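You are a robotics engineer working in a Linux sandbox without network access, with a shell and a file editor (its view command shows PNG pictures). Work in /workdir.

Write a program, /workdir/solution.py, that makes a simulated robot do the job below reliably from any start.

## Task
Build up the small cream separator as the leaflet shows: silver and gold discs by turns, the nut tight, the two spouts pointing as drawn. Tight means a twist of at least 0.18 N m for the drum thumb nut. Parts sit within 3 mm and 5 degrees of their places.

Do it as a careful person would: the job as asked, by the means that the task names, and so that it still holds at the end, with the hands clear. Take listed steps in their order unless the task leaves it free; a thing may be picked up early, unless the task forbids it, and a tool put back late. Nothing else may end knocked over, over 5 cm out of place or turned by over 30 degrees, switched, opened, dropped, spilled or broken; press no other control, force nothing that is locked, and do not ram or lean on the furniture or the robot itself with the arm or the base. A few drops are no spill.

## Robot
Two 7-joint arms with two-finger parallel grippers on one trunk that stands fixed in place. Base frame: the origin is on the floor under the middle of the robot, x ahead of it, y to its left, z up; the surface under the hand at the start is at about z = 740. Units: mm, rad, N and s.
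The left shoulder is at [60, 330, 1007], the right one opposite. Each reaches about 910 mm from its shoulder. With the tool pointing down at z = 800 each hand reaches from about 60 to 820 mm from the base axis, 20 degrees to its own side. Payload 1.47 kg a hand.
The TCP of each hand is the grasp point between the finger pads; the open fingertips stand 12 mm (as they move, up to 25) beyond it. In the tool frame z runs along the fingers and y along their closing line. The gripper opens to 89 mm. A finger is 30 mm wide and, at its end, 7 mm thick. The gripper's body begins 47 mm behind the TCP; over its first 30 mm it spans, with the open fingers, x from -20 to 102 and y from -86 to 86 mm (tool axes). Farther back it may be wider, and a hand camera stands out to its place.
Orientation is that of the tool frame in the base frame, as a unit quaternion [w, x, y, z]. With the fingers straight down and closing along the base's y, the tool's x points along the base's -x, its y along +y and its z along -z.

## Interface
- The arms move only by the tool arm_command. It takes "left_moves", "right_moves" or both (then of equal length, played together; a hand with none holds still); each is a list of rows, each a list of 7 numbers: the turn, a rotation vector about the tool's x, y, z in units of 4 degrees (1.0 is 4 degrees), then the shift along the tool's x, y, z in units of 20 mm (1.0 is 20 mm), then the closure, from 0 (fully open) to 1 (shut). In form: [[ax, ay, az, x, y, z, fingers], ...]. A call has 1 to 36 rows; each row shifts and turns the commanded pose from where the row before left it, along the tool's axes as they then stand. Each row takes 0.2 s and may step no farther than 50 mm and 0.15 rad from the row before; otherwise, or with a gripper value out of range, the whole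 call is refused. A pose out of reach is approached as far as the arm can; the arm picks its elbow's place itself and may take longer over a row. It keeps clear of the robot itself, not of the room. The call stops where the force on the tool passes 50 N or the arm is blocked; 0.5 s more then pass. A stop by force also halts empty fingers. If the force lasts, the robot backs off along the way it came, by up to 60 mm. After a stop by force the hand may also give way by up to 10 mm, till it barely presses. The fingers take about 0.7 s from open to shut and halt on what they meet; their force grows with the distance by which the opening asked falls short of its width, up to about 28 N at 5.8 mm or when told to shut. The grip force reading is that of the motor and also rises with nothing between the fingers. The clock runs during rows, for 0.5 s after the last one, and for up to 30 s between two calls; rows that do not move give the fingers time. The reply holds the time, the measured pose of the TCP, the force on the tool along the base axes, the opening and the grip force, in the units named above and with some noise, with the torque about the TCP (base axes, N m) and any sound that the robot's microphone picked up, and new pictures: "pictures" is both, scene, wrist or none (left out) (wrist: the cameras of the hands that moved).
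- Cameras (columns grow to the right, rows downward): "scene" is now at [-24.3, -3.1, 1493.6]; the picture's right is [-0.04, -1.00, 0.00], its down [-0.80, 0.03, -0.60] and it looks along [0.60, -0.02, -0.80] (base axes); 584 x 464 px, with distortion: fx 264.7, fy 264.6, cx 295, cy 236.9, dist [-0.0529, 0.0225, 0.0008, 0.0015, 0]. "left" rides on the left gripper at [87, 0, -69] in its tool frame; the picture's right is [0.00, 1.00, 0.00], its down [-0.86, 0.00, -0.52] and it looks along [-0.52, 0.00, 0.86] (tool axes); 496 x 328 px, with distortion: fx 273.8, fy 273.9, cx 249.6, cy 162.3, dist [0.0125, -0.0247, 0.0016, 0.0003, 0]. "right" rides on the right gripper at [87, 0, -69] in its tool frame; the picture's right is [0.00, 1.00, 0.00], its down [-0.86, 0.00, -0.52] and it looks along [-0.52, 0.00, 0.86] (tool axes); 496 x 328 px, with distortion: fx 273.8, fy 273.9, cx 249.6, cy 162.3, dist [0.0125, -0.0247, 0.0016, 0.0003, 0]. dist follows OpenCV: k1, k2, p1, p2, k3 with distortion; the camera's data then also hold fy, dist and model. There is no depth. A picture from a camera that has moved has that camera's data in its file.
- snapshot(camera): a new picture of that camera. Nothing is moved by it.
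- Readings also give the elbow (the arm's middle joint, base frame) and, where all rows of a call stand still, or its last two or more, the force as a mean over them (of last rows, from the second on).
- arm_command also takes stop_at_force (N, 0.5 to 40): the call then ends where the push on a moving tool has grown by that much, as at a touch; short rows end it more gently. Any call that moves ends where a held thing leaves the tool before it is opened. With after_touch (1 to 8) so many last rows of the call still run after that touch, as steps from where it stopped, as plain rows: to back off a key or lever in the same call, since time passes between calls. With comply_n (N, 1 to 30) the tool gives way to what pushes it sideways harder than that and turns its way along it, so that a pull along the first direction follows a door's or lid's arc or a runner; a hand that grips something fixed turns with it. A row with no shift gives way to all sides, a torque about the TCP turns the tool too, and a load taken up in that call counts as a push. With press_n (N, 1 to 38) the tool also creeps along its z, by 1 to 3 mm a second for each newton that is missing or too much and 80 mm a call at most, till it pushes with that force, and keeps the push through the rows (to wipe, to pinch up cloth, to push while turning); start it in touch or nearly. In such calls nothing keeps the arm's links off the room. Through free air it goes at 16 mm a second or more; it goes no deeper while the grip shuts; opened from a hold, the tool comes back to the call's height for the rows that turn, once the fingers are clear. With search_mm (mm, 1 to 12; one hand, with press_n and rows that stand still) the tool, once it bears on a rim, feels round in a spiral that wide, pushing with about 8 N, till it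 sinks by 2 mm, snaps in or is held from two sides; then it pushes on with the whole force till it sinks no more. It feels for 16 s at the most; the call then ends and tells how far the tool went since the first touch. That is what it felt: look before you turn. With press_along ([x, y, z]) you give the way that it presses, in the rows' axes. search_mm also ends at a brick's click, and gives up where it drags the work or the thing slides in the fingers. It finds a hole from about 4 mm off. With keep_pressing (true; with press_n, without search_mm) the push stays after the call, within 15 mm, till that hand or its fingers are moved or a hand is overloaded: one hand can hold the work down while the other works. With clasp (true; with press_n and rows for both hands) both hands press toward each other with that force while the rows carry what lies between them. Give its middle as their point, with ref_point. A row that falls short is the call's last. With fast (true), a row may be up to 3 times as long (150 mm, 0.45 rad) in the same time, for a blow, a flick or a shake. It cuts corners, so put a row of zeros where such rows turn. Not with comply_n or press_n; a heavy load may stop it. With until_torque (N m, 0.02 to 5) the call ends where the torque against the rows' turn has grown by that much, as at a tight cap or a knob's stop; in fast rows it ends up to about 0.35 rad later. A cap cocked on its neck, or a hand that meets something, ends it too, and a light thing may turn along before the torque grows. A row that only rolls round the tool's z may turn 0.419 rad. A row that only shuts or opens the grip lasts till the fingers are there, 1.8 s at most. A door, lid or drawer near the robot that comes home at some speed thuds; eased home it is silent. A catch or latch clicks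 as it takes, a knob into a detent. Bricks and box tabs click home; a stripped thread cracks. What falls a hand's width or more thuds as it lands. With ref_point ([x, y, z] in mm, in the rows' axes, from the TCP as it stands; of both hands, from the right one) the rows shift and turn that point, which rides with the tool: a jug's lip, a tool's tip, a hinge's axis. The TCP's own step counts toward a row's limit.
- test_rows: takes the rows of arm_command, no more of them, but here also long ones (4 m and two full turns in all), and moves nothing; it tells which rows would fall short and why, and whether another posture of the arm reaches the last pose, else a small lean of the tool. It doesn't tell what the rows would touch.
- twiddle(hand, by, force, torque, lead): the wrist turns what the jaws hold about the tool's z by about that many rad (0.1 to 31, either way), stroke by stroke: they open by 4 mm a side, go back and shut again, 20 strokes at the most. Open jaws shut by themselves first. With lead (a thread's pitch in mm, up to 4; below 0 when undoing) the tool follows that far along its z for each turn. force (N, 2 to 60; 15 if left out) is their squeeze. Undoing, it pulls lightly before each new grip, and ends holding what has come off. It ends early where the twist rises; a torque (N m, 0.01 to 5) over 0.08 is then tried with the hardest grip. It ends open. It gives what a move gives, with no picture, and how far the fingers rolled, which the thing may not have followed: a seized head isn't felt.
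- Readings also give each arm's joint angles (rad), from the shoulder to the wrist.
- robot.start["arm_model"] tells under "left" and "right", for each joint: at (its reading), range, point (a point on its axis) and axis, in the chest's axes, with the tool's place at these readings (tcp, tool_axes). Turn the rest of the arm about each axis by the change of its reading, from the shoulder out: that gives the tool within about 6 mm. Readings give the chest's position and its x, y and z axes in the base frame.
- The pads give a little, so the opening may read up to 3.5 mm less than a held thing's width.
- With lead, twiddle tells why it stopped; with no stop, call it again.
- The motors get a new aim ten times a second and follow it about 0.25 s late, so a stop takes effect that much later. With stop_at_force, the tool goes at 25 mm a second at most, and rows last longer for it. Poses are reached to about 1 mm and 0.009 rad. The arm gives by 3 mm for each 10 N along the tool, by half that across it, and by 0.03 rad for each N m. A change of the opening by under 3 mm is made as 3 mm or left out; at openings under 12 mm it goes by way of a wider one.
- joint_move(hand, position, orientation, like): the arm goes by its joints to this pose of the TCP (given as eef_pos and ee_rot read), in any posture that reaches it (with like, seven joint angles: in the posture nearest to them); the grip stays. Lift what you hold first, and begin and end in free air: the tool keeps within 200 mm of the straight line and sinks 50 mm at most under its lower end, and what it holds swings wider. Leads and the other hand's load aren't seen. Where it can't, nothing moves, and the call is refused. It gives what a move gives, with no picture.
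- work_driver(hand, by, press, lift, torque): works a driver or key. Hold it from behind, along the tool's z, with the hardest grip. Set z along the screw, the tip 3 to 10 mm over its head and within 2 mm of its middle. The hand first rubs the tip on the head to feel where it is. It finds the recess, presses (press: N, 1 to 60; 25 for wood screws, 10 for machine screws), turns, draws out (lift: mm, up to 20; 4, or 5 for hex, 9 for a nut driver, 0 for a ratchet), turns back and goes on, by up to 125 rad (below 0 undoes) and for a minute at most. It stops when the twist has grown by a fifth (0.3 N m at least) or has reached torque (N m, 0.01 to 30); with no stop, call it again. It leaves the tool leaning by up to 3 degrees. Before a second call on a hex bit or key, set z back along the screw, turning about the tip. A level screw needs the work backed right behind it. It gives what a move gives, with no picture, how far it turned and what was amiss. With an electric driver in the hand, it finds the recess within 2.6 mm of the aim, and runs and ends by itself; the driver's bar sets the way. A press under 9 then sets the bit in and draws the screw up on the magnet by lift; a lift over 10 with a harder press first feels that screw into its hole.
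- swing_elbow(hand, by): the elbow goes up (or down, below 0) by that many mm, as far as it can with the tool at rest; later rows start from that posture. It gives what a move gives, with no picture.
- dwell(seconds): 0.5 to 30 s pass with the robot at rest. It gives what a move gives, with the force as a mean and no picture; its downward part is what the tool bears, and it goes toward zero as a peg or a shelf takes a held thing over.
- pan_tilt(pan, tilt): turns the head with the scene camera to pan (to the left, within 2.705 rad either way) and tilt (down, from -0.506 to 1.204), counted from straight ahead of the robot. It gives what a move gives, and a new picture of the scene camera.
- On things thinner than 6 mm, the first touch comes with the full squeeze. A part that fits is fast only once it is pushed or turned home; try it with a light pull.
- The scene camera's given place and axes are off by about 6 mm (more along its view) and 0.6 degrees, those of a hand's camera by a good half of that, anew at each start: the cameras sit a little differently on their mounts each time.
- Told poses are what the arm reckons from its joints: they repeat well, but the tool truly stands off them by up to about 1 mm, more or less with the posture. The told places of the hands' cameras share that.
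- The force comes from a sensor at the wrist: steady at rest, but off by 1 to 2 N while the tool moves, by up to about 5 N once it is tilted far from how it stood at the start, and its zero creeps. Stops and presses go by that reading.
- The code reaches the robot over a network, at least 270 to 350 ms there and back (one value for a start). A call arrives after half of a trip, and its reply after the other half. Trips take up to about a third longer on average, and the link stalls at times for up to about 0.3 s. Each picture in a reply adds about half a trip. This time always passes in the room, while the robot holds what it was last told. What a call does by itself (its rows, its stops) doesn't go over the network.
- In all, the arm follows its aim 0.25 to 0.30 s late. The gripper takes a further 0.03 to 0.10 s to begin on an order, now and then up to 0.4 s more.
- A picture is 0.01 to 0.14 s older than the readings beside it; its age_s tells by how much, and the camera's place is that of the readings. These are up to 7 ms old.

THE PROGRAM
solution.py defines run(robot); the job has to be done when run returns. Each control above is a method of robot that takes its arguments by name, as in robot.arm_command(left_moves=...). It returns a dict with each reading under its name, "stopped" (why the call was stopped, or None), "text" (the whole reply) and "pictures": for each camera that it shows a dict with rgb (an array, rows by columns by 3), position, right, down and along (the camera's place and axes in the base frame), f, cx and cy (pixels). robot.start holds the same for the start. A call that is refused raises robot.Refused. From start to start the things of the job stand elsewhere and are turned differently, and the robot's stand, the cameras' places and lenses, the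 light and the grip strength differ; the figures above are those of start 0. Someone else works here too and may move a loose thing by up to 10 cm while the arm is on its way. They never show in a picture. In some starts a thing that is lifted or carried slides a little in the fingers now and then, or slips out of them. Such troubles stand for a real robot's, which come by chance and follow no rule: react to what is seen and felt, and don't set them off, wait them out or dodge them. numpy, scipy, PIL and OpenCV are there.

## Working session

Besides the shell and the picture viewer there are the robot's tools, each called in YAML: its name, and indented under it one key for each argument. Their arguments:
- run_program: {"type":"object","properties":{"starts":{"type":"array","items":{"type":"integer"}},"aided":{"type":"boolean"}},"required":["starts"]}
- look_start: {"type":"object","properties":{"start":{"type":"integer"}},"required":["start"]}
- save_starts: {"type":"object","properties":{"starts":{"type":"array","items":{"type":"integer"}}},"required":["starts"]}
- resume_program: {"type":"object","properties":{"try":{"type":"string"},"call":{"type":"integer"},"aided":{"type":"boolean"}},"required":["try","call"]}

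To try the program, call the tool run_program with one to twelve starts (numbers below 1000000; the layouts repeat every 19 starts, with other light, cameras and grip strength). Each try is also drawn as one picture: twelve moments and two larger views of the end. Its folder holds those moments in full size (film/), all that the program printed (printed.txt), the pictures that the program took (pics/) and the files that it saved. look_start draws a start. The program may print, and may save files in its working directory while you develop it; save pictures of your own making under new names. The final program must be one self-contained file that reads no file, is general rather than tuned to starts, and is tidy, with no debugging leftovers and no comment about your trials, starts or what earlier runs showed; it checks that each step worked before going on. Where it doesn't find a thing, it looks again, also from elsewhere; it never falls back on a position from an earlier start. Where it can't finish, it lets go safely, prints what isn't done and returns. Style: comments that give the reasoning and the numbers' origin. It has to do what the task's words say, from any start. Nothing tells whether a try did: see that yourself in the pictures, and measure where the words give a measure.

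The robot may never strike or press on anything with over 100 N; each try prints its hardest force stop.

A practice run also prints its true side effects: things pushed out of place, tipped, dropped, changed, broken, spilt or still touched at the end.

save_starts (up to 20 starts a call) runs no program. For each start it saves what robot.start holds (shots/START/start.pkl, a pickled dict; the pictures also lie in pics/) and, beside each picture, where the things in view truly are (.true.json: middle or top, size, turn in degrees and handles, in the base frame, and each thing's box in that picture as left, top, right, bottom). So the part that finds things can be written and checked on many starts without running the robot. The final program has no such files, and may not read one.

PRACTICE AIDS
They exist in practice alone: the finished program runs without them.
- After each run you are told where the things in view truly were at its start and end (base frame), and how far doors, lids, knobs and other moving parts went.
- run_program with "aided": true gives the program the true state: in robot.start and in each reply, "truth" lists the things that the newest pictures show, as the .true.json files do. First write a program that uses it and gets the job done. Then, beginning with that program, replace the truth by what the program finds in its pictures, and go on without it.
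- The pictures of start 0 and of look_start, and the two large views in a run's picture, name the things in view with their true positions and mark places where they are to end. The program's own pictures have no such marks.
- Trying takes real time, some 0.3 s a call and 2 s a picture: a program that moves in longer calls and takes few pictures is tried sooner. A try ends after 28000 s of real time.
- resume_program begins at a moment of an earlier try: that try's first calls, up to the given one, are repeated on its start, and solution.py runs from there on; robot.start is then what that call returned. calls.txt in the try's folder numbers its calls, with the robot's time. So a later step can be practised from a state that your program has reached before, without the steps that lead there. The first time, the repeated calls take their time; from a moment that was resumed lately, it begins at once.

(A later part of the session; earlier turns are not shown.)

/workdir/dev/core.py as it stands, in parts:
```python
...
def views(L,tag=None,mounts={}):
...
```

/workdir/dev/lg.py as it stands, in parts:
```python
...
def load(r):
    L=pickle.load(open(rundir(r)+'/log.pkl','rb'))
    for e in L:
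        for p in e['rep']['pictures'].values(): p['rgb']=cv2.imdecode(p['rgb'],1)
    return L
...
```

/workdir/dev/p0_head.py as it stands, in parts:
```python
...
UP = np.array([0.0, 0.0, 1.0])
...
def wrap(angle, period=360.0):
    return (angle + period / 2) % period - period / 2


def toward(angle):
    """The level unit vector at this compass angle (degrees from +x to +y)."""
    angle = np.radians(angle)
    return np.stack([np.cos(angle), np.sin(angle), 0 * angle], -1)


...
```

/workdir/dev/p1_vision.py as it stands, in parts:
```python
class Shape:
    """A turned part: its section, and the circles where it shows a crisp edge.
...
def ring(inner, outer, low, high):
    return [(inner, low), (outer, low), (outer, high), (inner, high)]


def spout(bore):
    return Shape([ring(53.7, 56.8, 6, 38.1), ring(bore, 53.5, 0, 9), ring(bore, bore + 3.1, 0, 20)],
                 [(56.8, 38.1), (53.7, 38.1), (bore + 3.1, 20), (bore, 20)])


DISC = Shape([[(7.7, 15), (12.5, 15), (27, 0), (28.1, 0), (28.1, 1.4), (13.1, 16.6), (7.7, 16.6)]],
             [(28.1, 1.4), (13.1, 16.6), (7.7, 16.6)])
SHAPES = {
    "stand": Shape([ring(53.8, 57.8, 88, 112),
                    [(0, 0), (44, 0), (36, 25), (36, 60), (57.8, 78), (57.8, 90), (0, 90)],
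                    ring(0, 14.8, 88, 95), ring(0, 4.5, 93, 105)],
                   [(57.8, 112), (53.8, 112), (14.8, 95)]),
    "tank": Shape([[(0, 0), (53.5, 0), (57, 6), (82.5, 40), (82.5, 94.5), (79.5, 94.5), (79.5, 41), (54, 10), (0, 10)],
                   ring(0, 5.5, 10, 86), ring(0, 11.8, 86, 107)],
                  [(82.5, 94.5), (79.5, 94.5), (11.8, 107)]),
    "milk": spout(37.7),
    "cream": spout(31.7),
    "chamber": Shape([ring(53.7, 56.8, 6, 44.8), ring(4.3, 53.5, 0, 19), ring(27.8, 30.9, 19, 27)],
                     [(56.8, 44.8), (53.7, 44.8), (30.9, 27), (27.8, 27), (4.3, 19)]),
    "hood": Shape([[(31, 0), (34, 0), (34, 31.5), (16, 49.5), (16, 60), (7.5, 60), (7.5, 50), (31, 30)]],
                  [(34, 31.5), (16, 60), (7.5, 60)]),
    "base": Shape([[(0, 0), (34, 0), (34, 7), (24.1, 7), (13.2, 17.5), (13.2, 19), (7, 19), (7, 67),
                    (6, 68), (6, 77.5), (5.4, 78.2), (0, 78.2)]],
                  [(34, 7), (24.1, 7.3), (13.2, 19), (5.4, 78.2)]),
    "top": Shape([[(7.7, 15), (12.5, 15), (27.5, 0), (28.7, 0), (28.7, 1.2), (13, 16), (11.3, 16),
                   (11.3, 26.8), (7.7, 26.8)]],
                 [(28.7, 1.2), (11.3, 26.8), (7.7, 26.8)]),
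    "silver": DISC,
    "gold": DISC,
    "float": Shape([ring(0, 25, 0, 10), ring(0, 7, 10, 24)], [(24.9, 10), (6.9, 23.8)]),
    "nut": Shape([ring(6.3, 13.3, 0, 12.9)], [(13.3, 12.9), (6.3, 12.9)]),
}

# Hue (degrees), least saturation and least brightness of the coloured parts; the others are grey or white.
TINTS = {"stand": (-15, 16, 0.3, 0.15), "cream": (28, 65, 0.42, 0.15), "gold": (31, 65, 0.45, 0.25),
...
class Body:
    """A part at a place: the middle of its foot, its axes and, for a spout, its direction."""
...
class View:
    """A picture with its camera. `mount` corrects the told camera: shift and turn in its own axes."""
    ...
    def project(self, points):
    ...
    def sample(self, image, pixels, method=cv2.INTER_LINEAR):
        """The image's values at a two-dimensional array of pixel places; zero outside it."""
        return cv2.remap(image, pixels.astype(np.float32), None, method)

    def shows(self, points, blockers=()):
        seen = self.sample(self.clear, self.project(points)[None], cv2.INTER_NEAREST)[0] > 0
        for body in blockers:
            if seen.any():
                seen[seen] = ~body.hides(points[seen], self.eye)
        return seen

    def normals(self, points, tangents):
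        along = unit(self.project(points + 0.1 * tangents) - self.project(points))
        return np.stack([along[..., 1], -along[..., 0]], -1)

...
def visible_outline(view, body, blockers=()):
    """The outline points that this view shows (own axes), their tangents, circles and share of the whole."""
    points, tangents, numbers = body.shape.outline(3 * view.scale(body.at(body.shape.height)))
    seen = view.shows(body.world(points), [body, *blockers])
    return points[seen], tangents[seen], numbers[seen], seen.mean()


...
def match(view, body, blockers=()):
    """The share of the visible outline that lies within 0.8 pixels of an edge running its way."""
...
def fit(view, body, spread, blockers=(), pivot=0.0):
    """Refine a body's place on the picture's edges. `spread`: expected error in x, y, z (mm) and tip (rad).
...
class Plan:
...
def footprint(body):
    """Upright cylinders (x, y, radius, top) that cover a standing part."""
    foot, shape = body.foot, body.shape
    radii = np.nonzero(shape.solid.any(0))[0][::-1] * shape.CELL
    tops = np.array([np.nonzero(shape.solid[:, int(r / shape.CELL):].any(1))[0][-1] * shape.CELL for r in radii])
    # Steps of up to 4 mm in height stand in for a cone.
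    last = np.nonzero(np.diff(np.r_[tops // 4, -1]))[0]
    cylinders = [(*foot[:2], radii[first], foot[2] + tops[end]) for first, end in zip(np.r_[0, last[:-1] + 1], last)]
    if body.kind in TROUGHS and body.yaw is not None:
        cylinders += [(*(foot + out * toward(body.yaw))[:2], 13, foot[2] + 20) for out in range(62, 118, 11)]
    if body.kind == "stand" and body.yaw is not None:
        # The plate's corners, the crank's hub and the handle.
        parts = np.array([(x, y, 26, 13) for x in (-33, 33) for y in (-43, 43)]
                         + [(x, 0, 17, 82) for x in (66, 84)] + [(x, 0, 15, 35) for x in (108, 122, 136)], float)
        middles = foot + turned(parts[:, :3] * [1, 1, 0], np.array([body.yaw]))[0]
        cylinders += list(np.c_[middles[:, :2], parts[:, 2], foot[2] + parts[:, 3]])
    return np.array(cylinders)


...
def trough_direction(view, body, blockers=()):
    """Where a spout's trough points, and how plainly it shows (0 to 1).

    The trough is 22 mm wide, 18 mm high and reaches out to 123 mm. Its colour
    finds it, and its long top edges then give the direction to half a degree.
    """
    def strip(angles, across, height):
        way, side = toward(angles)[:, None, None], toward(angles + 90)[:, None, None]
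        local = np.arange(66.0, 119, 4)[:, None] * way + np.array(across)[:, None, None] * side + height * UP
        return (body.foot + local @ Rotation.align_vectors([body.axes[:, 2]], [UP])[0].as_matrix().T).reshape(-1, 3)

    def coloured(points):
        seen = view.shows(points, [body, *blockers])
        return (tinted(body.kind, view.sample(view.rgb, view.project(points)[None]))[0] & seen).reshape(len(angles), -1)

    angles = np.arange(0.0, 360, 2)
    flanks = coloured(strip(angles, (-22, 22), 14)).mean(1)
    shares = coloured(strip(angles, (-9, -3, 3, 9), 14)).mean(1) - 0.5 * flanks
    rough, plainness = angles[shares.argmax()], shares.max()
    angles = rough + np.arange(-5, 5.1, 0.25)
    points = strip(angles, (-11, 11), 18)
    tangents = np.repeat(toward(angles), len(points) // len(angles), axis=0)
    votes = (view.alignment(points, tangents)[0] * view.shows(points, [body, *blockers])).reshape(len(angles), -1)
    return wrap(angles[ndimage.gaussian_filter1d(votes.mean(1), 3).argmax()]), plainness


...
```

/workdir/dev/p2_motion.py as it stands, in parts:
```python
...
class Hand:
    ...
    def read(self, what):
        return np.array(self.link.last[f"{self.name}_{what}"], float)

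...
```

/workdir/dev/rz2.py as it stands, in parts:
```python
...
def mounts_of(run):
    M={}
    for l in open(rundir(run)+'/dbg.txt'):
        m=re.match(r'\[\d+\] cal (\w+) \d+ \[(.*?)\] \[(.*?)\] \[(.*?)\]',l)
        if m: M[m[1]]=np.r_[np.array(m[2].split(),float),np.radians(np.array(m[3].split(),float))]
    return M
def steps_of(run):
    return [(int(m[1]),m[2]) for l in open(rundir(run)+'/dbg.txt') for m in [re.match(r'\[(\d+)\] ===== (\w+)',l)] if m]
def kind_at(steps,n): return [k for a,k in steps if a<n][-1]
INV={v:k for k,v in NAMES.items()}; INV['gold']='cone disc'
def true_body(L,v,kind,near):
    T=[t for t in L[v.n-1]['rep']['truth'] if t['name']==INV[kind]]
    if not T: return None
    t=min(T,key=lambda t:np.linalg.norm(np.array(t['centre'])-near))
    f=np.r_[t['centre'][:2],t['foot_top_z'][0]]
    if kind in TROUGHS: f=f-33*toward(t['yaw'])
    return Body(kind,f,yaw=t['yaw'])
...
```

View /workdir/tmp/a.png

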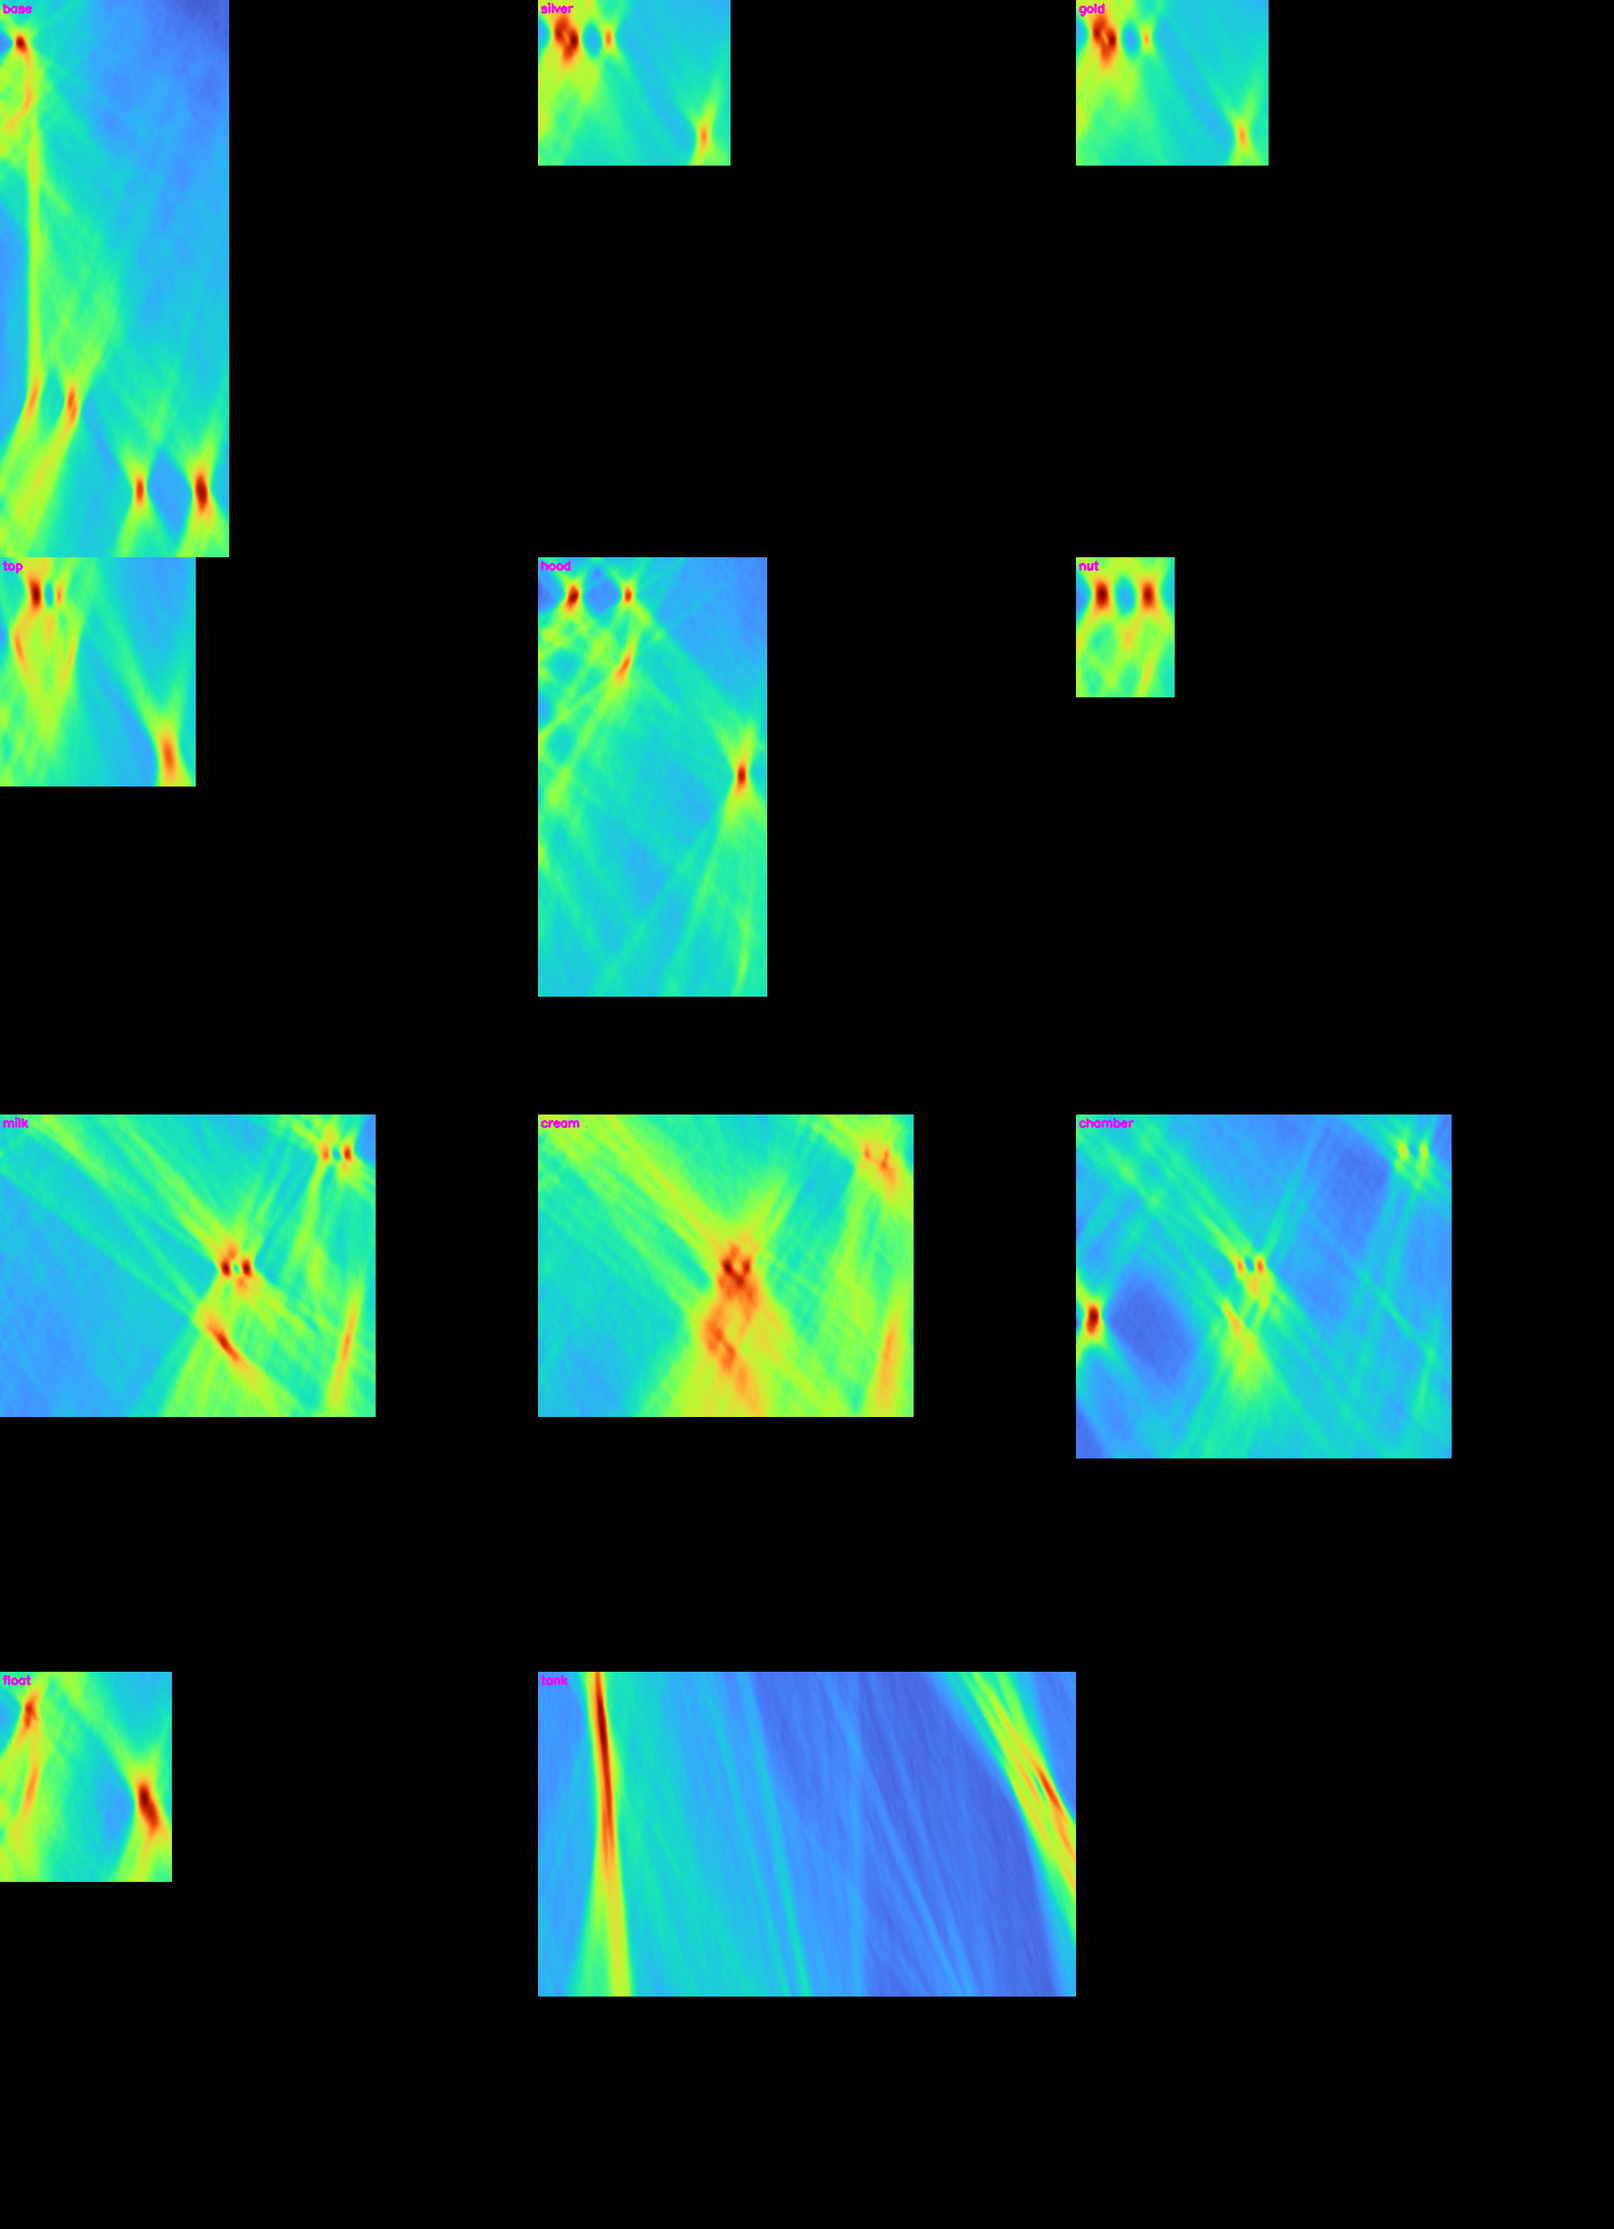

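```bash
cd /workdir/dev; cat > tr.py <<'E'
from rz2 import *
for run in sys.argv[1:]:
    L=load(run); seen={}; S=steps_of(run)
    print(run)
    for e in L:
        for t in e['rep'].get('truth',[]):
            if 'foot_top_z' not in t: continue
            if t['tilt']>1 and e['tag'] not in('lift','hover'): print('   tilt',e['n'],e['tag'],t['name'],t['centre'],t['tilt'])
            if e['tag']=='check' and t['foot_top_z'][0]>800 and t['name']==INV[kind_at(S,e['n'])] or (e['tag']=='nut' and t['name'] in('drum base','drum thumb nut')): print(e['n'],e['tag'],t['name'],t['foot_top_z'],t['yaw'],end=' | ') if t['name']!='cone disc' else None
    print()
E
python3 tr.py 10:2 10:3 10:7; grep -h "check\|placed\|gap" ../runs/010_start{3,7}/dbg.txt | cut -c1-170
```

```text
10:2
39 check drum base [835.0, 914.0] -90.0 | 117 check top disc [869.0, 897.0] -122.0 | 130 check drum hood [843.0, 903.0] 114.0 | 141 nut drum base [835.0, 913.0] -90.0 | 141 nut drum thumb nut [740.0, 753.0] 163.0 | 142 nut drum base [835.0, 913.0] -90.0 | 142 nut drum thumb nut [740.0, 753.0] 163.0 | 143 nut drum base [835.0, 914.0] -90.0 | 143 nut drum thumb nut [740.0, 753.0] 163.0 | 144 nut drum base [835.0, 914.0] -90.0 | 144 nut drum thumb nut [740.0, 753.0] 163.0 | 158 check milk spout [844.0, 882.0] 136.0 | 171 check cream spout [874.0, 912.0] -138.0 | 184 check float chamber [904.0, 949.0] 63.0 | 197 check float [923.0, 947.0] -135.0 | 211 check milk tank [941.0, 1049.0] 176.0 | 212 check milk tank [941.0, 1049.0] 176.0 | 213 check milk tank [941.0, 1049.0] 176.0 | 
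10:3
39 check drum base [835.0, 914.0] 0.0 | 120 check top disc [869.0, 897.0] -79.0 | 134 check drum hood [843.0, 903.0] 82.0 |    tilt 142 place drum thumb nut [652.0, -99.0, 933.0] 2
   tilt 143 place drum thumb nut [652.0, -99.0, 925.0] 2
   tilt 144 place drum thumb nut [652.0, -99.0, 920.0] 2
145 nut drum base [835.0, 914.0] -9.0 | 145 nut drum thumb nut [907.0, 920.0] -113.0 | 146 nut drum base [835.0, 914.0] -9.0 | 146 nut drum thumb nut [907.0, 920.0] -113.0 | 147 nut drum base [835.0, 914.0] -8.0 | 147 nut drum thumb nut [903.0, 916.0] -74.0 | 148 nut drum base [835.0, 914.0] -8.0 | 148 nut drum thumb nut [903.0, 916.0] -74.0 | 149 nut drum base [835.0, 914.0] -8.0 | 149 nut drum thumb nut [903.0, 916.0] -74.0 | 150 nut drum base [835.0, 914.0] -8.0 | 150 nut drum thumb nut [903.0, 916.0] -74.0 | 151 check drum thumb nut [903.0, 916.0] -74.0 | 164 check milk spout [844.0, 882.0] 134.0 | 177 check cream spout [874.0, 912.0] -136.0 | 190 check float chamber [904.0, 949.0] -151.0 | 203 check float [923.0, 947.0] -52.0 | 217 check milk tank [941.0, 1049.0] 73.0 | 218 check milk tank [941.0, 1049.0] 73.0 | 219 check milk tank [941.0, 1049.0] 73.0 | 
10:7
39 check drum base [835.0, 914.0] -2.0 |    tilt 57 down cone disc [584.0, 164.0, 771.0] 2
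   tilt 58 shut cone disc [584.0, 164.0, 771.0] 2
118 check top disc [869.0, 897.0] -138.0 | 132 check drum hood [843.0, 903.0] -81.0 |    tilt 140 place drum thumb nut [602.0, -99.0, 934.0] 2
   tilt 141 place drum thumb nut [602.0, -99.0, 925.0] 2
143 nut drum base [835.0, 914.0] -9.0 | 143 nut drum thumb nut [909.0, 922.0] 99.0 | 144 nut drum base [835.0, 914.0] -9.0 | 144 nut drum thumb nut [909.0, 922.0] 99.0 | 145 nut drum base [835.0, 914.0] -9.0 | 145 nut drum thumb nut [904.0, 917.0] -90.0 | 146 nut drum base [835.0, 914.0] -9.0 | 146 nut drum thumb nut [904.0, 917.0] -90.0 | 147 nut drum base [835.0, 914.0] -9.0 | 147 nut drum thumb nut [904.0, 917.0] -90.0 | 148 nut drum base [835.0, 914.0] -9.0 | 148 nut drum thumb nut [904.0, 917.0] -90.0 | 149 check drum thumb nut [904.0, 917.0] -90.0 | 162 check milk spout [844.0, 882.0] 136.0 |    tilt 165 down cream spout [714.0, -236.0, 760.0] 3
175 check cream spout [874.0, 912.0] -137.0 | 188 check float chamber [904.0, 949.0] -179.0 | 201 check float [923.0, 947.0] -110.0 | 214 check milk tank [941.0, 1049.0] 26.0 | 215 check milk tank [941.0, 1049.0] 26.0 | 216 check milk tank [941.0, 1049.0] 26.0 | 
[31] gap 13.9 23.8 [ 0.4 -0.3  0.2]
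[36] placed False [-0.11 -0.25  1.09] [ 0.  -0.5  0.6] 13.9
[39] check base [-0.61 -0.37 -0.38] z 91.81 tip 0.18 0.88 ref [ 0.19  0.26 -0.12] False
[44] gap 54.7 23.8 [ 0.  -0.4  0.3]
[49] placed True [-0.27  0.51 15.13] [ 0.  -0.1  0.3] 54.7
[52] check silver [ 0.88  1.3  -0.24] z 104.95 tip 0.24 0.81 ref [ 0.29  0.41 -0.31] False
[57] gap 55.8 23.3 [ 0.1 -0.1  0.4]
[62] placed True [-0.67  0.55 10.34] [ 0.5 -0.1  0.1] 55.8
[65] check gold [-1.12  0.89 -1.58] z 108.12 tip 0.25 0.76 ref [ 0.1   0.36 -0.27] False
[70] gap 54.4 23.8 [0.2 0.  0.5]
[75] placed True [0.54 0.54 5.34] [0.  0.1 0.2] 54.4
[78] check silver [ 0.54  0.53 -0.02] z 114.17 tip 0.21 0.8 ref [ 0.04  0.06 -0.1 ] False
[84] gap 55.1 23.9 [ 0.8 -0.3 -0.1]
[89] placed True [0.06 0.02 6.39] [ 0.8 -0.4  0.6] 55.1
[92] check gold [-0.3   0.64 -1.08] z 118.0 tip 0.18 0.73 ref [-0.06  0.1   0.19] False
[98] gap 54.4 23.4 [-0.1 -0.7  2.3]
[103] placed True [ 0.74 -0.06  6.34] [ 0.3 -0.1  0.5] 54.4
[106] check silver [ 1.21 -0.23  2.17] z 125.37 tip 0.36 0.79 ref [ 0.42 -0.29 -0.36] False
[112] gap 22.1 24.2 [ 1.  -0.2  0.9]
[117] placed False [-0.68 -0.04  0.24] [ 1.1 -0.1  1.1] 22.1
[120] check top [-1.03  0.15 -0.13] z 128.45 tip 0.44 0.78 ref [-0.21  0.06  0.3 ] False
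[126] gap 67.7 23.5 [ 0.1 -0.2  0.6]
[131] placed False [0.68 1.09 0.92] [ 0.2 -0.3  0.4] 67.7
[134] check hood [0.94 1.14 1.89] z 103.08 tip 0.25 0.88 ref [ 0.16 -0.02 -0.17] False
[139] gap 26.9 23.6 [ 0.5 -0.2  0.7]
[144] placed False [0.47 0.36 9.33] [0.2 0.  0.7] 26.5
[151] check nut [-1.72 -1.09 -2.31] z 158.88 tip 0.35 0.91 ref [ 0.37 -0.14 -0.2 ] False
[156] gap 5.4 22.7 [0.4 0.2 0.2]
[161] placed False [ 0.78  0.13 -1.2 ] [-0.2  0.   0.6] 5.4
[164] check milk [ 1.41  0.11 -0.75] z 102.44 tip 0.2 0.84 ref [ 1.32  0.03 -0.73] (np.float64(134.75), np.float64(0.875))
[169] gap 5.4 23.0 [-0.1  0.1  0.5]
[174] placed True [ 0.86  0.19 -1.12] [ 0.1 -0.1  3.2] 5.4
[177] check cream [ 1.18  0.04 -0.71] z 132.49 tip 0.22 0.95 ref [ 1.24  0.   -0.64] (np.float64(88.25), np.float64(0.08928571428571427))
[182] gap 5.1 23.3 [0.5 0.2 0.5]
[187] placed False [ 0.23  0.19 -0.38] [0.2 0.3 0.8] 5.1
[190] check chamber [ 0.09  0.33 -0.49] z 162.7 tip 0.18 0.97 ref [ 0.14  0.26 -0.4 ] False
[195] gap 13.6 23.5 [0.1 0.3 0.7]
[200] placed False [-0.18  0.74  2.37] [0.6 0.  0.4] 13.6
[203] check float [-1.38  0.4   0.36] z 179.56 tip 0.16 0.9 ref [0.15 0.15 0.37] False
[209] gap 24.1 24.1 [ 1.6 -1.3  1. ]
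[214] placed True [-0.1   0.21 -2.53] [ 2.4 -0.8  2.5] 24.1
[217] check tank [-0.44  1.02 -2.44] z 201.14 tip 0.26 0.96 ref [ 0.   -0.36 -0.84] False
[31] gap 13.9 24.0 [-0.4  0.2  0.3]
[36] placed False [-0.06  0.1   1.63] [-0.2 -0.2  0.2] 13.9
[39] check base [-0.48  0.29  1.56] z 93.57 tip 0.17 0.86 ref [-0.08  0.18 -0.34] False
[44] gap 54.4 23.6 [ 0.1 -0.5  0.4]
[49] placed True [-0.06  0.8  14.2 ] [ 0.  -0.7  0. ] 54.4
[52] check silver [1.77 1.57 0.47] z 105.48 tip 0.32 0.78 ref [ 0.49  0.1  -0.73] False
[58] gap 54.7 24.1 [0.2 0.1 0. ]
[63] placed True [-0.67 -0.46  9.46] [ 0.3 -0.2 -0.1] 54.7
[66] check gold [-0.16 -0.42 -1.18] z 109.51 tip 0.41 0.75 ref [ 0.09 -0.07  0.08] False
[71] gap 55.3 24.0 [-0.2 -0.1 -0.1]
[76] placed True [ 0.49 -0.35  5.62] [ 0.1 -0.1 -0.2] 55.3
[79] check silver [-0.05 -0.05 -1.45] z 113.75 tip 0.13 0.77 ref [0.04 0.06 0.15] False
[84] gap 54.7 24.1 [ 0.1  0.  -0.2]
[89] placed True [ 0.04 -0.33  6.47] [-0.2  0.   0. ] 54.7
[92] check gold [ 0.57 -0.97  1.84] z 121.54 tip 0.06 0.73 ref [-0.08  0.13  0.09] False
[97] gap 55.9 23.7 [-0.2 -0.3  0.1]
[102] placed True [0.13 0.6  6.42] [-0.3  0.  -0.2] 55.9
[105] check silver [-0.47  0.94 -0.53] z 123.67 tip 0.4 0.76 ref [ 0.07 -0.11  0.15] False
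[110] gap 21.9 23.2 [ 0.3 -0.4  0.5]
[115] placed False [ 0.38  0.5  -0.2 ] [0.  0.  0.6] 21.9
[118] check top [ 0.3   0.98 -0.47] z 128.73 tip 0.2 0.79 ref [0.07 0.27 0.13] False
[124] gap 67.2 23.6 [-0.5  0.2  0.4]
[129] placed False [ 0.4  -0.59  1.26] [-0.3  0.1  1.4] 67.2
[132] check hood [ 0.48 -0.48  2.2 ] z 103.21 tip 0.34 0.88 ref [ 0.12  0.09 -0.36] False
[137] gap 26.9 24.2 [-0.5 -1.4  6.2]
[142] placed False [-0.01  0.43  9.27] [-0.3  0.2  0.9] 26.9
[149] check nut [-1.82 -0.79 -1.54] z 159.47 tip 0.38 0.9 ref [ 0.21 -0.03 -0.38] False
[154] gap 5.3 22.9 [-0.1  0.1  0.8]
[159] placed True [-0.02 -0.04 -1.08] [-0.9  0.6  3.4] 5.3
[162] check milk [-0.24 -0.56 -0.48] z 102.53 tip 0.21 0.85 ref [ 0.01 -0.48 -0.18] (np.float64(137.0), np.float64(0.75))
[167] gap 5.6 22.6 [0.  0.2 4.7]
[172] placed False [ 0.06 -0.65 -0.89] [ 0.1 -0.2  1.4] 5.6
[175] check cream [-0.12 -1.12 -0.5 ] z 132.51 tip 0.07 0.97 ref [-0.   -1.08 -0.32] (np.float64(-101.75), np.float64(0.03571428571428571))
[180] gap 6.0 23.2 [ 0.3 -0.1  0.7]
[185] placed False [ 0.94  0.14 -0.7 ] [0.  0.1 0.8] 6.0
[188] check chamber [ 1.35 -0.23 -0.4 ] z 162.61 tip 0.06 0.92 ref [ 1.29 -0.25 -0.44] False
[193] gap 13.6 24.0 [ 0.  -0.1  0.7]
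[198] placed False [ 0.15 -0.07  0.39] [-0.3 -0.2  1. ] 13.6
[201] check float [ 0.91  0.21 -0.66] z 178.35 tip 0.46 0.92 ref [ 1.4  -0.16  0.23] False
[206] gap 24.0 23.7 [ 0.2 -0.8  0.5]
[211] placed True [-0.46  0.02 -2.8 ] [0.7 0.2 1.1] 24.0
[214] check tank [-0.78 -0.62 -3.37] z 199.65 tip 0.19 1.0 ref [-0.47  0.12  0.2 ] False
```

```bash
cd /workdir/dev; python3 lg.py 10:7 163,165,167,168,57,137 1 3; grep -A4 "===== cream" ../runs/010_start7/dbg.txt | cut -c1-200; python3 - <<'E'
from lg import *
L=load('10:7')
for n in (164,165,166,167,135,136): r=L[n-1]['rep']; print(n,r['right_eef_pos'],r['right_wrist_force'],r['right_finger_gap'],r['stopped'])
E
```

```text
[162] ===== cream right [ 726.06 -256.85  787.23   10.93    0.      0.  ] [ 574.05 -147.45  921.45  -28.57    0.      0.  ] -52.49
[163] look cream [ 1.88 -0.67 -0.7 ] 0.89 1.0 free [-0.71  0.25 -1.09]
[165] down [-1.16  1.51  0.23] 0.51 free [ 0.46 -0.16  0.6 ]
[167]   TEXT snapshot ['taken']
[167] gap 5.6 22.6 [0.  0.2 4.7]
164 [728.1, -258.4, 841.6] [-0.2, 0.1, 0.6] 24.0 None
165 [727.8, -258.4, 787.6] [0.5, -0.4, 2.3] 24.0 None
166 [728.6, -256.1, 789.0] [0.0, 0.2, 4.7] 5.6 NoneTraceback (most recent call last):
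  File "<stdin>", line 3, in <module>
KeyError: 'right_eef_pos'
```

View /workdir/tmp/a.png

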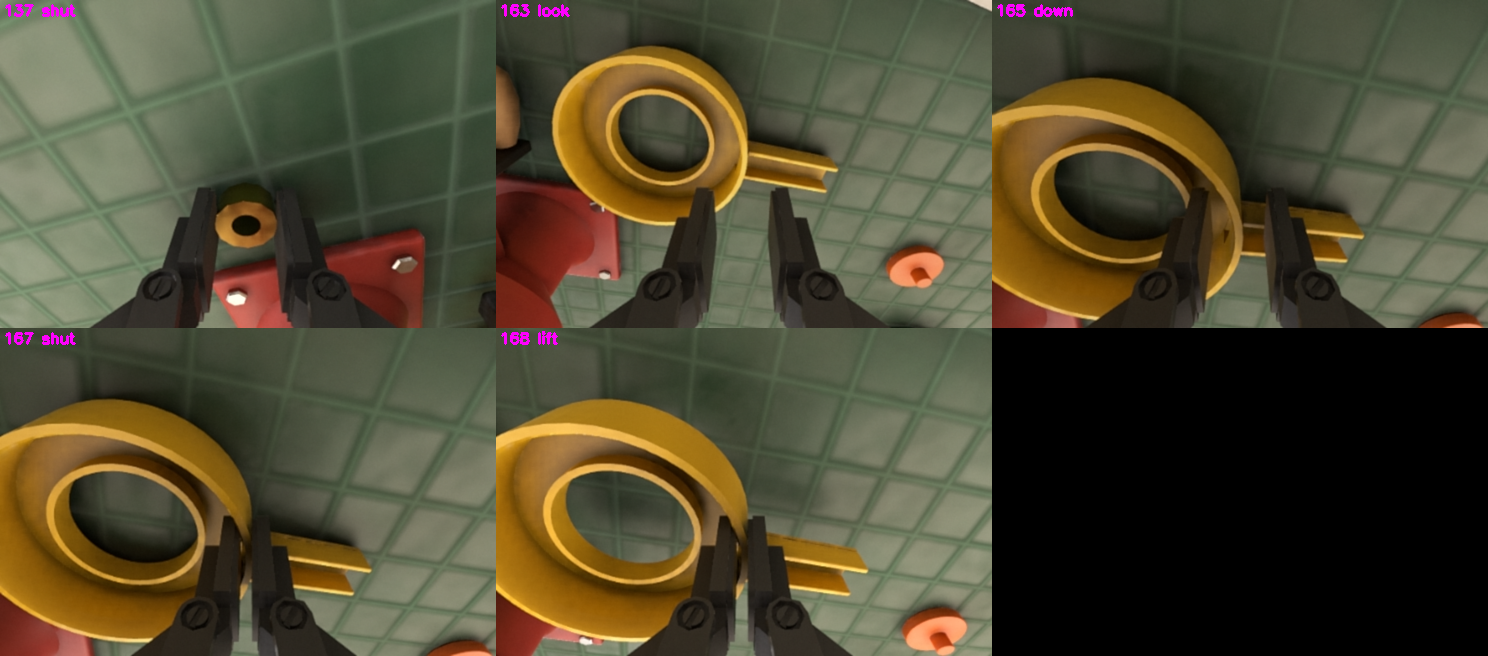

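```bash
cd /workdir/dev; cat > tro.py <<'E'
from rz2 import *
P=[]
for run in ['10:2','10:3','10:7','10:1','10:6','10:9']:
    L=load(run); M=mounts_of(run)
    for v in views(L,'survey',M)+views(L,'look',M)+views(L,'cal',M):
        for t in L[v.n-1]['rep']['truth']:
            if t['name'] in('milk spout','cream spout') and t['foot_top_z'][0]==740:
                b=true_body(L,v,NAMES[t['name']],np.array(t['centre']))
                if visible_outline(v,b)[3]<.7: continue
                f=fit(v,b,[1,1,.01,1e-4,1e-4])
                if match(v,f)>.8 and v.shows((f.foot+np.arange(60,125,10)[:,None]*toward(b.yaw)+15*UP)).all(): P.append((v,f))
print(len(P))
Y=np.arange(4,16,.25); Z=np.arange(0,34,.5)
for r0,r1 in((60,75),(75,90),(90,105),(105,120)):
    acc=np.zeros((len(Z),len(Y)))
    for v,b in P:
        w,s=toward(b.yaw),toward(b.yaw+90)
        for sg in(-1,1):
            p=b.foot+Z[:,None,None,None]*UP+sg*Y[None,:,None,None]*s+np.arange(r0,r1,2.)[:,None]*w
            n=v.normals(p,w).reshape(len(Z),-1,2); px=v.project(p).reshape(len(Z),-1,2)
            d=np.linalg.norm(v.sample(v.rgb,px+.5*n,cv2.INTER_CUBIC)-v.sample(v.rgb,px-.5*n,cv2.INTER_CUBIC),axis=2)
            acc+=(d/(d+15)).reshape(len(Z),len(Y),-1).mean(2)
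    acc/=2*len(P); pk=(acc==ndimage.maximum_filter(acc,(5,5)))
    print(r0,r1,sorted([(float(Y[j]),float(Z[i]),round(float(acc[i,j]),2)) for i,j in zip(*np.nonzero(pk))],key=lambda t:-t[2])[:4])
pickle.dump([(v.picture,v.eye,v.axes,v.tool,v.gap,b.kind,b.foot,b.yaw) for v,b in P],open('/tmp/tro.pkl','wb'))
E
python3 tro.py
```

```text
46
60 75 [(11.25, 23.5, 0.74), (9.5, 26.0, 0.7), (8.0, 23.5, 0.69), (13.25, 14.0, 0.61)]
75 90 [(11.25, 22.0, 0.83), (7.75, 22.0, 0.78), (9.5, 24.5, 0.78), (13.25, 11.5, 0.68)]
90 105 [(11.25, 20.5, 0.81), (9.5, 22.5, 0.77), (8.0, 20.5, 0.76), (13.25, 10.5, 0.71)]
105 120 [(11.25, 19.0, 0.79), (9.5, 21.0, 0.77), (10.0, 17.0, 0.76), (7.75, 19.5, 0.74)]
```

```bash
cd /workdir/dev; python3 - <<'E'
s=open('p1_vision.py').read()
a=s.index('def spout(bore):'); b=s.index('# Hue (degrees)')
s=s[:a]+'''def spout(bore):
    return Shape([ring(53.3, 56.6, 8, 38), ring(bore, 53.3, 0, 9), ring(bore, bore + 3.1, 0, 20)],
                 [(56.6, 38), (53.3, 38), (bore + 3.1, 20), (bore, 20)])


DISC = Shape([[(7.5, 15), (12.5, 15), (27, 0), (28, 0), (28, 1.5), (13, 16.5), (7.5, 16.5)]],
             [(28, 1.5), (13, 16.5), (7.5, 16.5)])
SHAPES = {
    "stand": Shape([ring(53.8, 57.8, 88, 112),
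                    [(0, 0), (44, 0), (36, 25), (36, 60), (57.8, 78), (57.8, 90), (0, 90)],
                    ring(0, 14.8, 88, 95), ring(0, 4.5, 93, 105)],
                   [(57.8, 112), (53.8, 112), (14.8, 95)]),
    "tank": Shape([[(0, 0), (53.3, 0), (57, 11), (82.2, 40), (82.2, 94.5), (79.2, 94.5), (79.2, 41), (54, 13), (0, 13)],
                   ring(0, 5.5, 10, 86), ring(0, 11.8, 86, 107)],
                  [(82.2, 94.5), (79.2, 94.5), (11.8, 107)]),
    "milk": spout(37.4),
    "cream": spout(31.5),
    "chamber": Shape([ring(53.3, 56.6, 8, 45), ring(4.7, 53.3, 0, 19), ring(27.7, 30.8, 19, 27)],
                     [(56.6, 45), (53.3, 45), (30.8, 27), (27.7, 27), (4.7, 19)]),
    "hood": Shape([[(31, 0), (33.8, 0), (33.8, 31.5), (16, 49), (16, 59.5), (7.5, 59.5), (7.5, 50), (31, 30)]],
                  [(33.8, 31.5), (16, 59.5), (7.5, 59.5)]),
    "base": Shape([[(0, 0), (33.8, 0), (33.8, 7), (24, 7.4), (13, 19), (13, 21), (7, 21), (7, 67),
                    (6, 68.5), (6, 77), (5.1, 77.8), (0, 77.8)]],
                  [(33.8, 7), (24, 7.4), (13, 21), (5.1, 77.8)]),
    "top": Shape([[(7.5, 15), (12.5, 15), (27.3, 0), (28.3, 0), (28.3, 1.5), (13, 17), (11.2, 17),
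                   (11.2, 26.8), (7.5, 26.8)]],
                 [(28.3, 1.5), (11.2, 26.8), (7.5, 26.8)]),
    "silver": DISC,
    "gold": DISC,
    "float": Shape([ring(0, 24.6, 0, 10), ring(0, 6.7, 10, 24)], [(24.6, 10), (6.7, 24)]),
    "nut": Shape([ring(6, 13.1, 0, 13)], [(13.1, 13), (6, 13)]),
}

'''+s[b:]
s=s.replace('''    The trough is 22 mm wide, 18 mm high and reaches out to 123 mm. Its colour
    finds it, and its long top edges then give the direction to half a degree.
    """
    def strip(angles, across, height):
        way, side = toward(angles)[:, None, None], toward(angles + 90)[:, None, None]
        local = np.arange(66.0, 119, 4)[:, None] * way + np.array(across)[:, None, None] * side + height * UP
''','''    The trough is 22 mm wide and reaches out to 123 mm; its top falls from 24 to
    18 mm. Its colour finds it, and its long top edges then give the direction.
    """
    def strip(angles, across, below):
        way, side = toward(angles)[:, None, None], toward(angles + 90)[:, None, None]
        out = np.arange(66.0, 119, 4)[:, None]
        local = out * way + np.array(across)[:, None, None] * side + (30.2 - 0.1 * out - below) * UP
''')
s=s.replace("coloured(strip(angles, (-22, 22), 14))","coloured(strip(angles, (-22, 22), 4))").replace("coloured(strip(angles, (-9, -3, 3, 9), 14))","coloured(strip(angles, (-9, -3, 3, 9), 4))")
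s=s.replace("points = strip(angles, (-11, 11), 18)\n    tangents = np.repeat(toward(angles), len(points) // len(angles), axis=0)","points = strip(angles, (-11.2, -8, 8, 11.2), 0)\n    tangents = np.repeat(toward(angles) - 0.1 * UP, len(points) // len(angles), axis=0)")
s=s.replace("13, foot[2] + 20) for out","13, foot[2] + 24) for out")
open('p1_vision.py','w').write(s)
E
cat > tro2.py <<'E'
from rz2 import *
E=[]
for pic,eye,axes,tool,gap,kind,foot,yaw in pickle.load(open('/tmp/tro.pkl','rb')):
    v=View(pic,np.zeros(6),tool,gap); v.eye,v.axes=eye,axes
    a,p=trough_direction(v,Body(kind,foot)); E.append((wrap(a-yaw),p,np.linalg.norm(eye-foot)))
E=np.array(E); print(np.round(E[:,0],1)); print(E[:,0].std(),E[:,1].min())
E
python3 tro2.py; sed -n '/^def solve/,/^def fit/p' p1_vision.py
```

```text
[ 0.2  0.  -0.5 -0.2 -0.5  0.  -0.2  0.  -0.2  0.2 -0.2 -0.8 -0.2  0.  -0.2 -0.5  0.5  0.2 -0.2 -0.2 -0.2  1.   2.8 -0.8 -0.5 -0.2 -0.2 -0.5 -0.5 -0.5 -0.8 -0.5 -0.8 -0.2 -0.5 -0.8 -0.5 -0.8 -0.8
 -0.2 -0.5 -0.5 -0.5 -0.5 -0.5  0.2]
0.5719963465057089 0.5178571428571429
def solve(misses, values, spread, scale):
    """Two rounds of robust Gauss-Newton; `spread` is how far each value is expected to be from zero."""
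    for _ in range(2):
        miss = misses(values)
        slopes = np.stack([misses(values + 1e-3 * probe) - miss for probe in np.diag(spread)], 1) * 1e3
        weights = 1 / (1 + (miss / scale) ** 2)
        normal = slopes.T @ (slopes * weights[:, None]) + np.eye(len(values))
        values = values - spread * np.linalg.solve(normal, slopes.T @ (miss * weights) + values / spread)
    return values


def visible_outline(view, body, blockers=()):
    """The outline points that this view shows (own axes), their tangents, circles and share of the whole."""
    points, tangents, numbers = body.shape.outline(3 * view.scale(body.at(body.shape.height)))
    seen = view.shows(body.world(points), [body, *blockers])
    return points[seen], tangents[seen], numbers[seen], seen.mean()


def grid(reach, step):
    """Level shifts within `reach` mm."""
    line = np.arange(-np.ceil(reach / step), np.ceil(reach / step) + 1) * step
    shifts = np.stack(np.meshgrid(line, line, [0.0]), -1).reshape(-1, 3)
    return shifts[np.linalg.norm(shifts, axis=1) <= reach + step / 2]


def match(view, body, blockers=()):
    """The share of the visible outline that lies within 0.8 pixels of an edge running its way."""
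    points, tangents, numbers, share = visible_outline(view, body, blockers)
    if share < 0.15:
        return 0.0
    points, tangents = body.world(points), tangents @ body.axes.T
    found, normals, strength = view.edges(points, tangents, 1.5)
    hit = ((strength > 3) & (abs(((found - view.project(points)) * normals).sum(1)) < 0.8)
           & (view.alignment(points, tangents)[0] > 0.15))
    counts = np.bincount(numbers)
    weights = np.minimum(counts, 12)
    return float((np.bincount(numbers, hit) / np.maximum(counts, 1) * weights).sum() / weights.sum())


def fit(view, body, spread, blockers=(), pivot=0.0):
```

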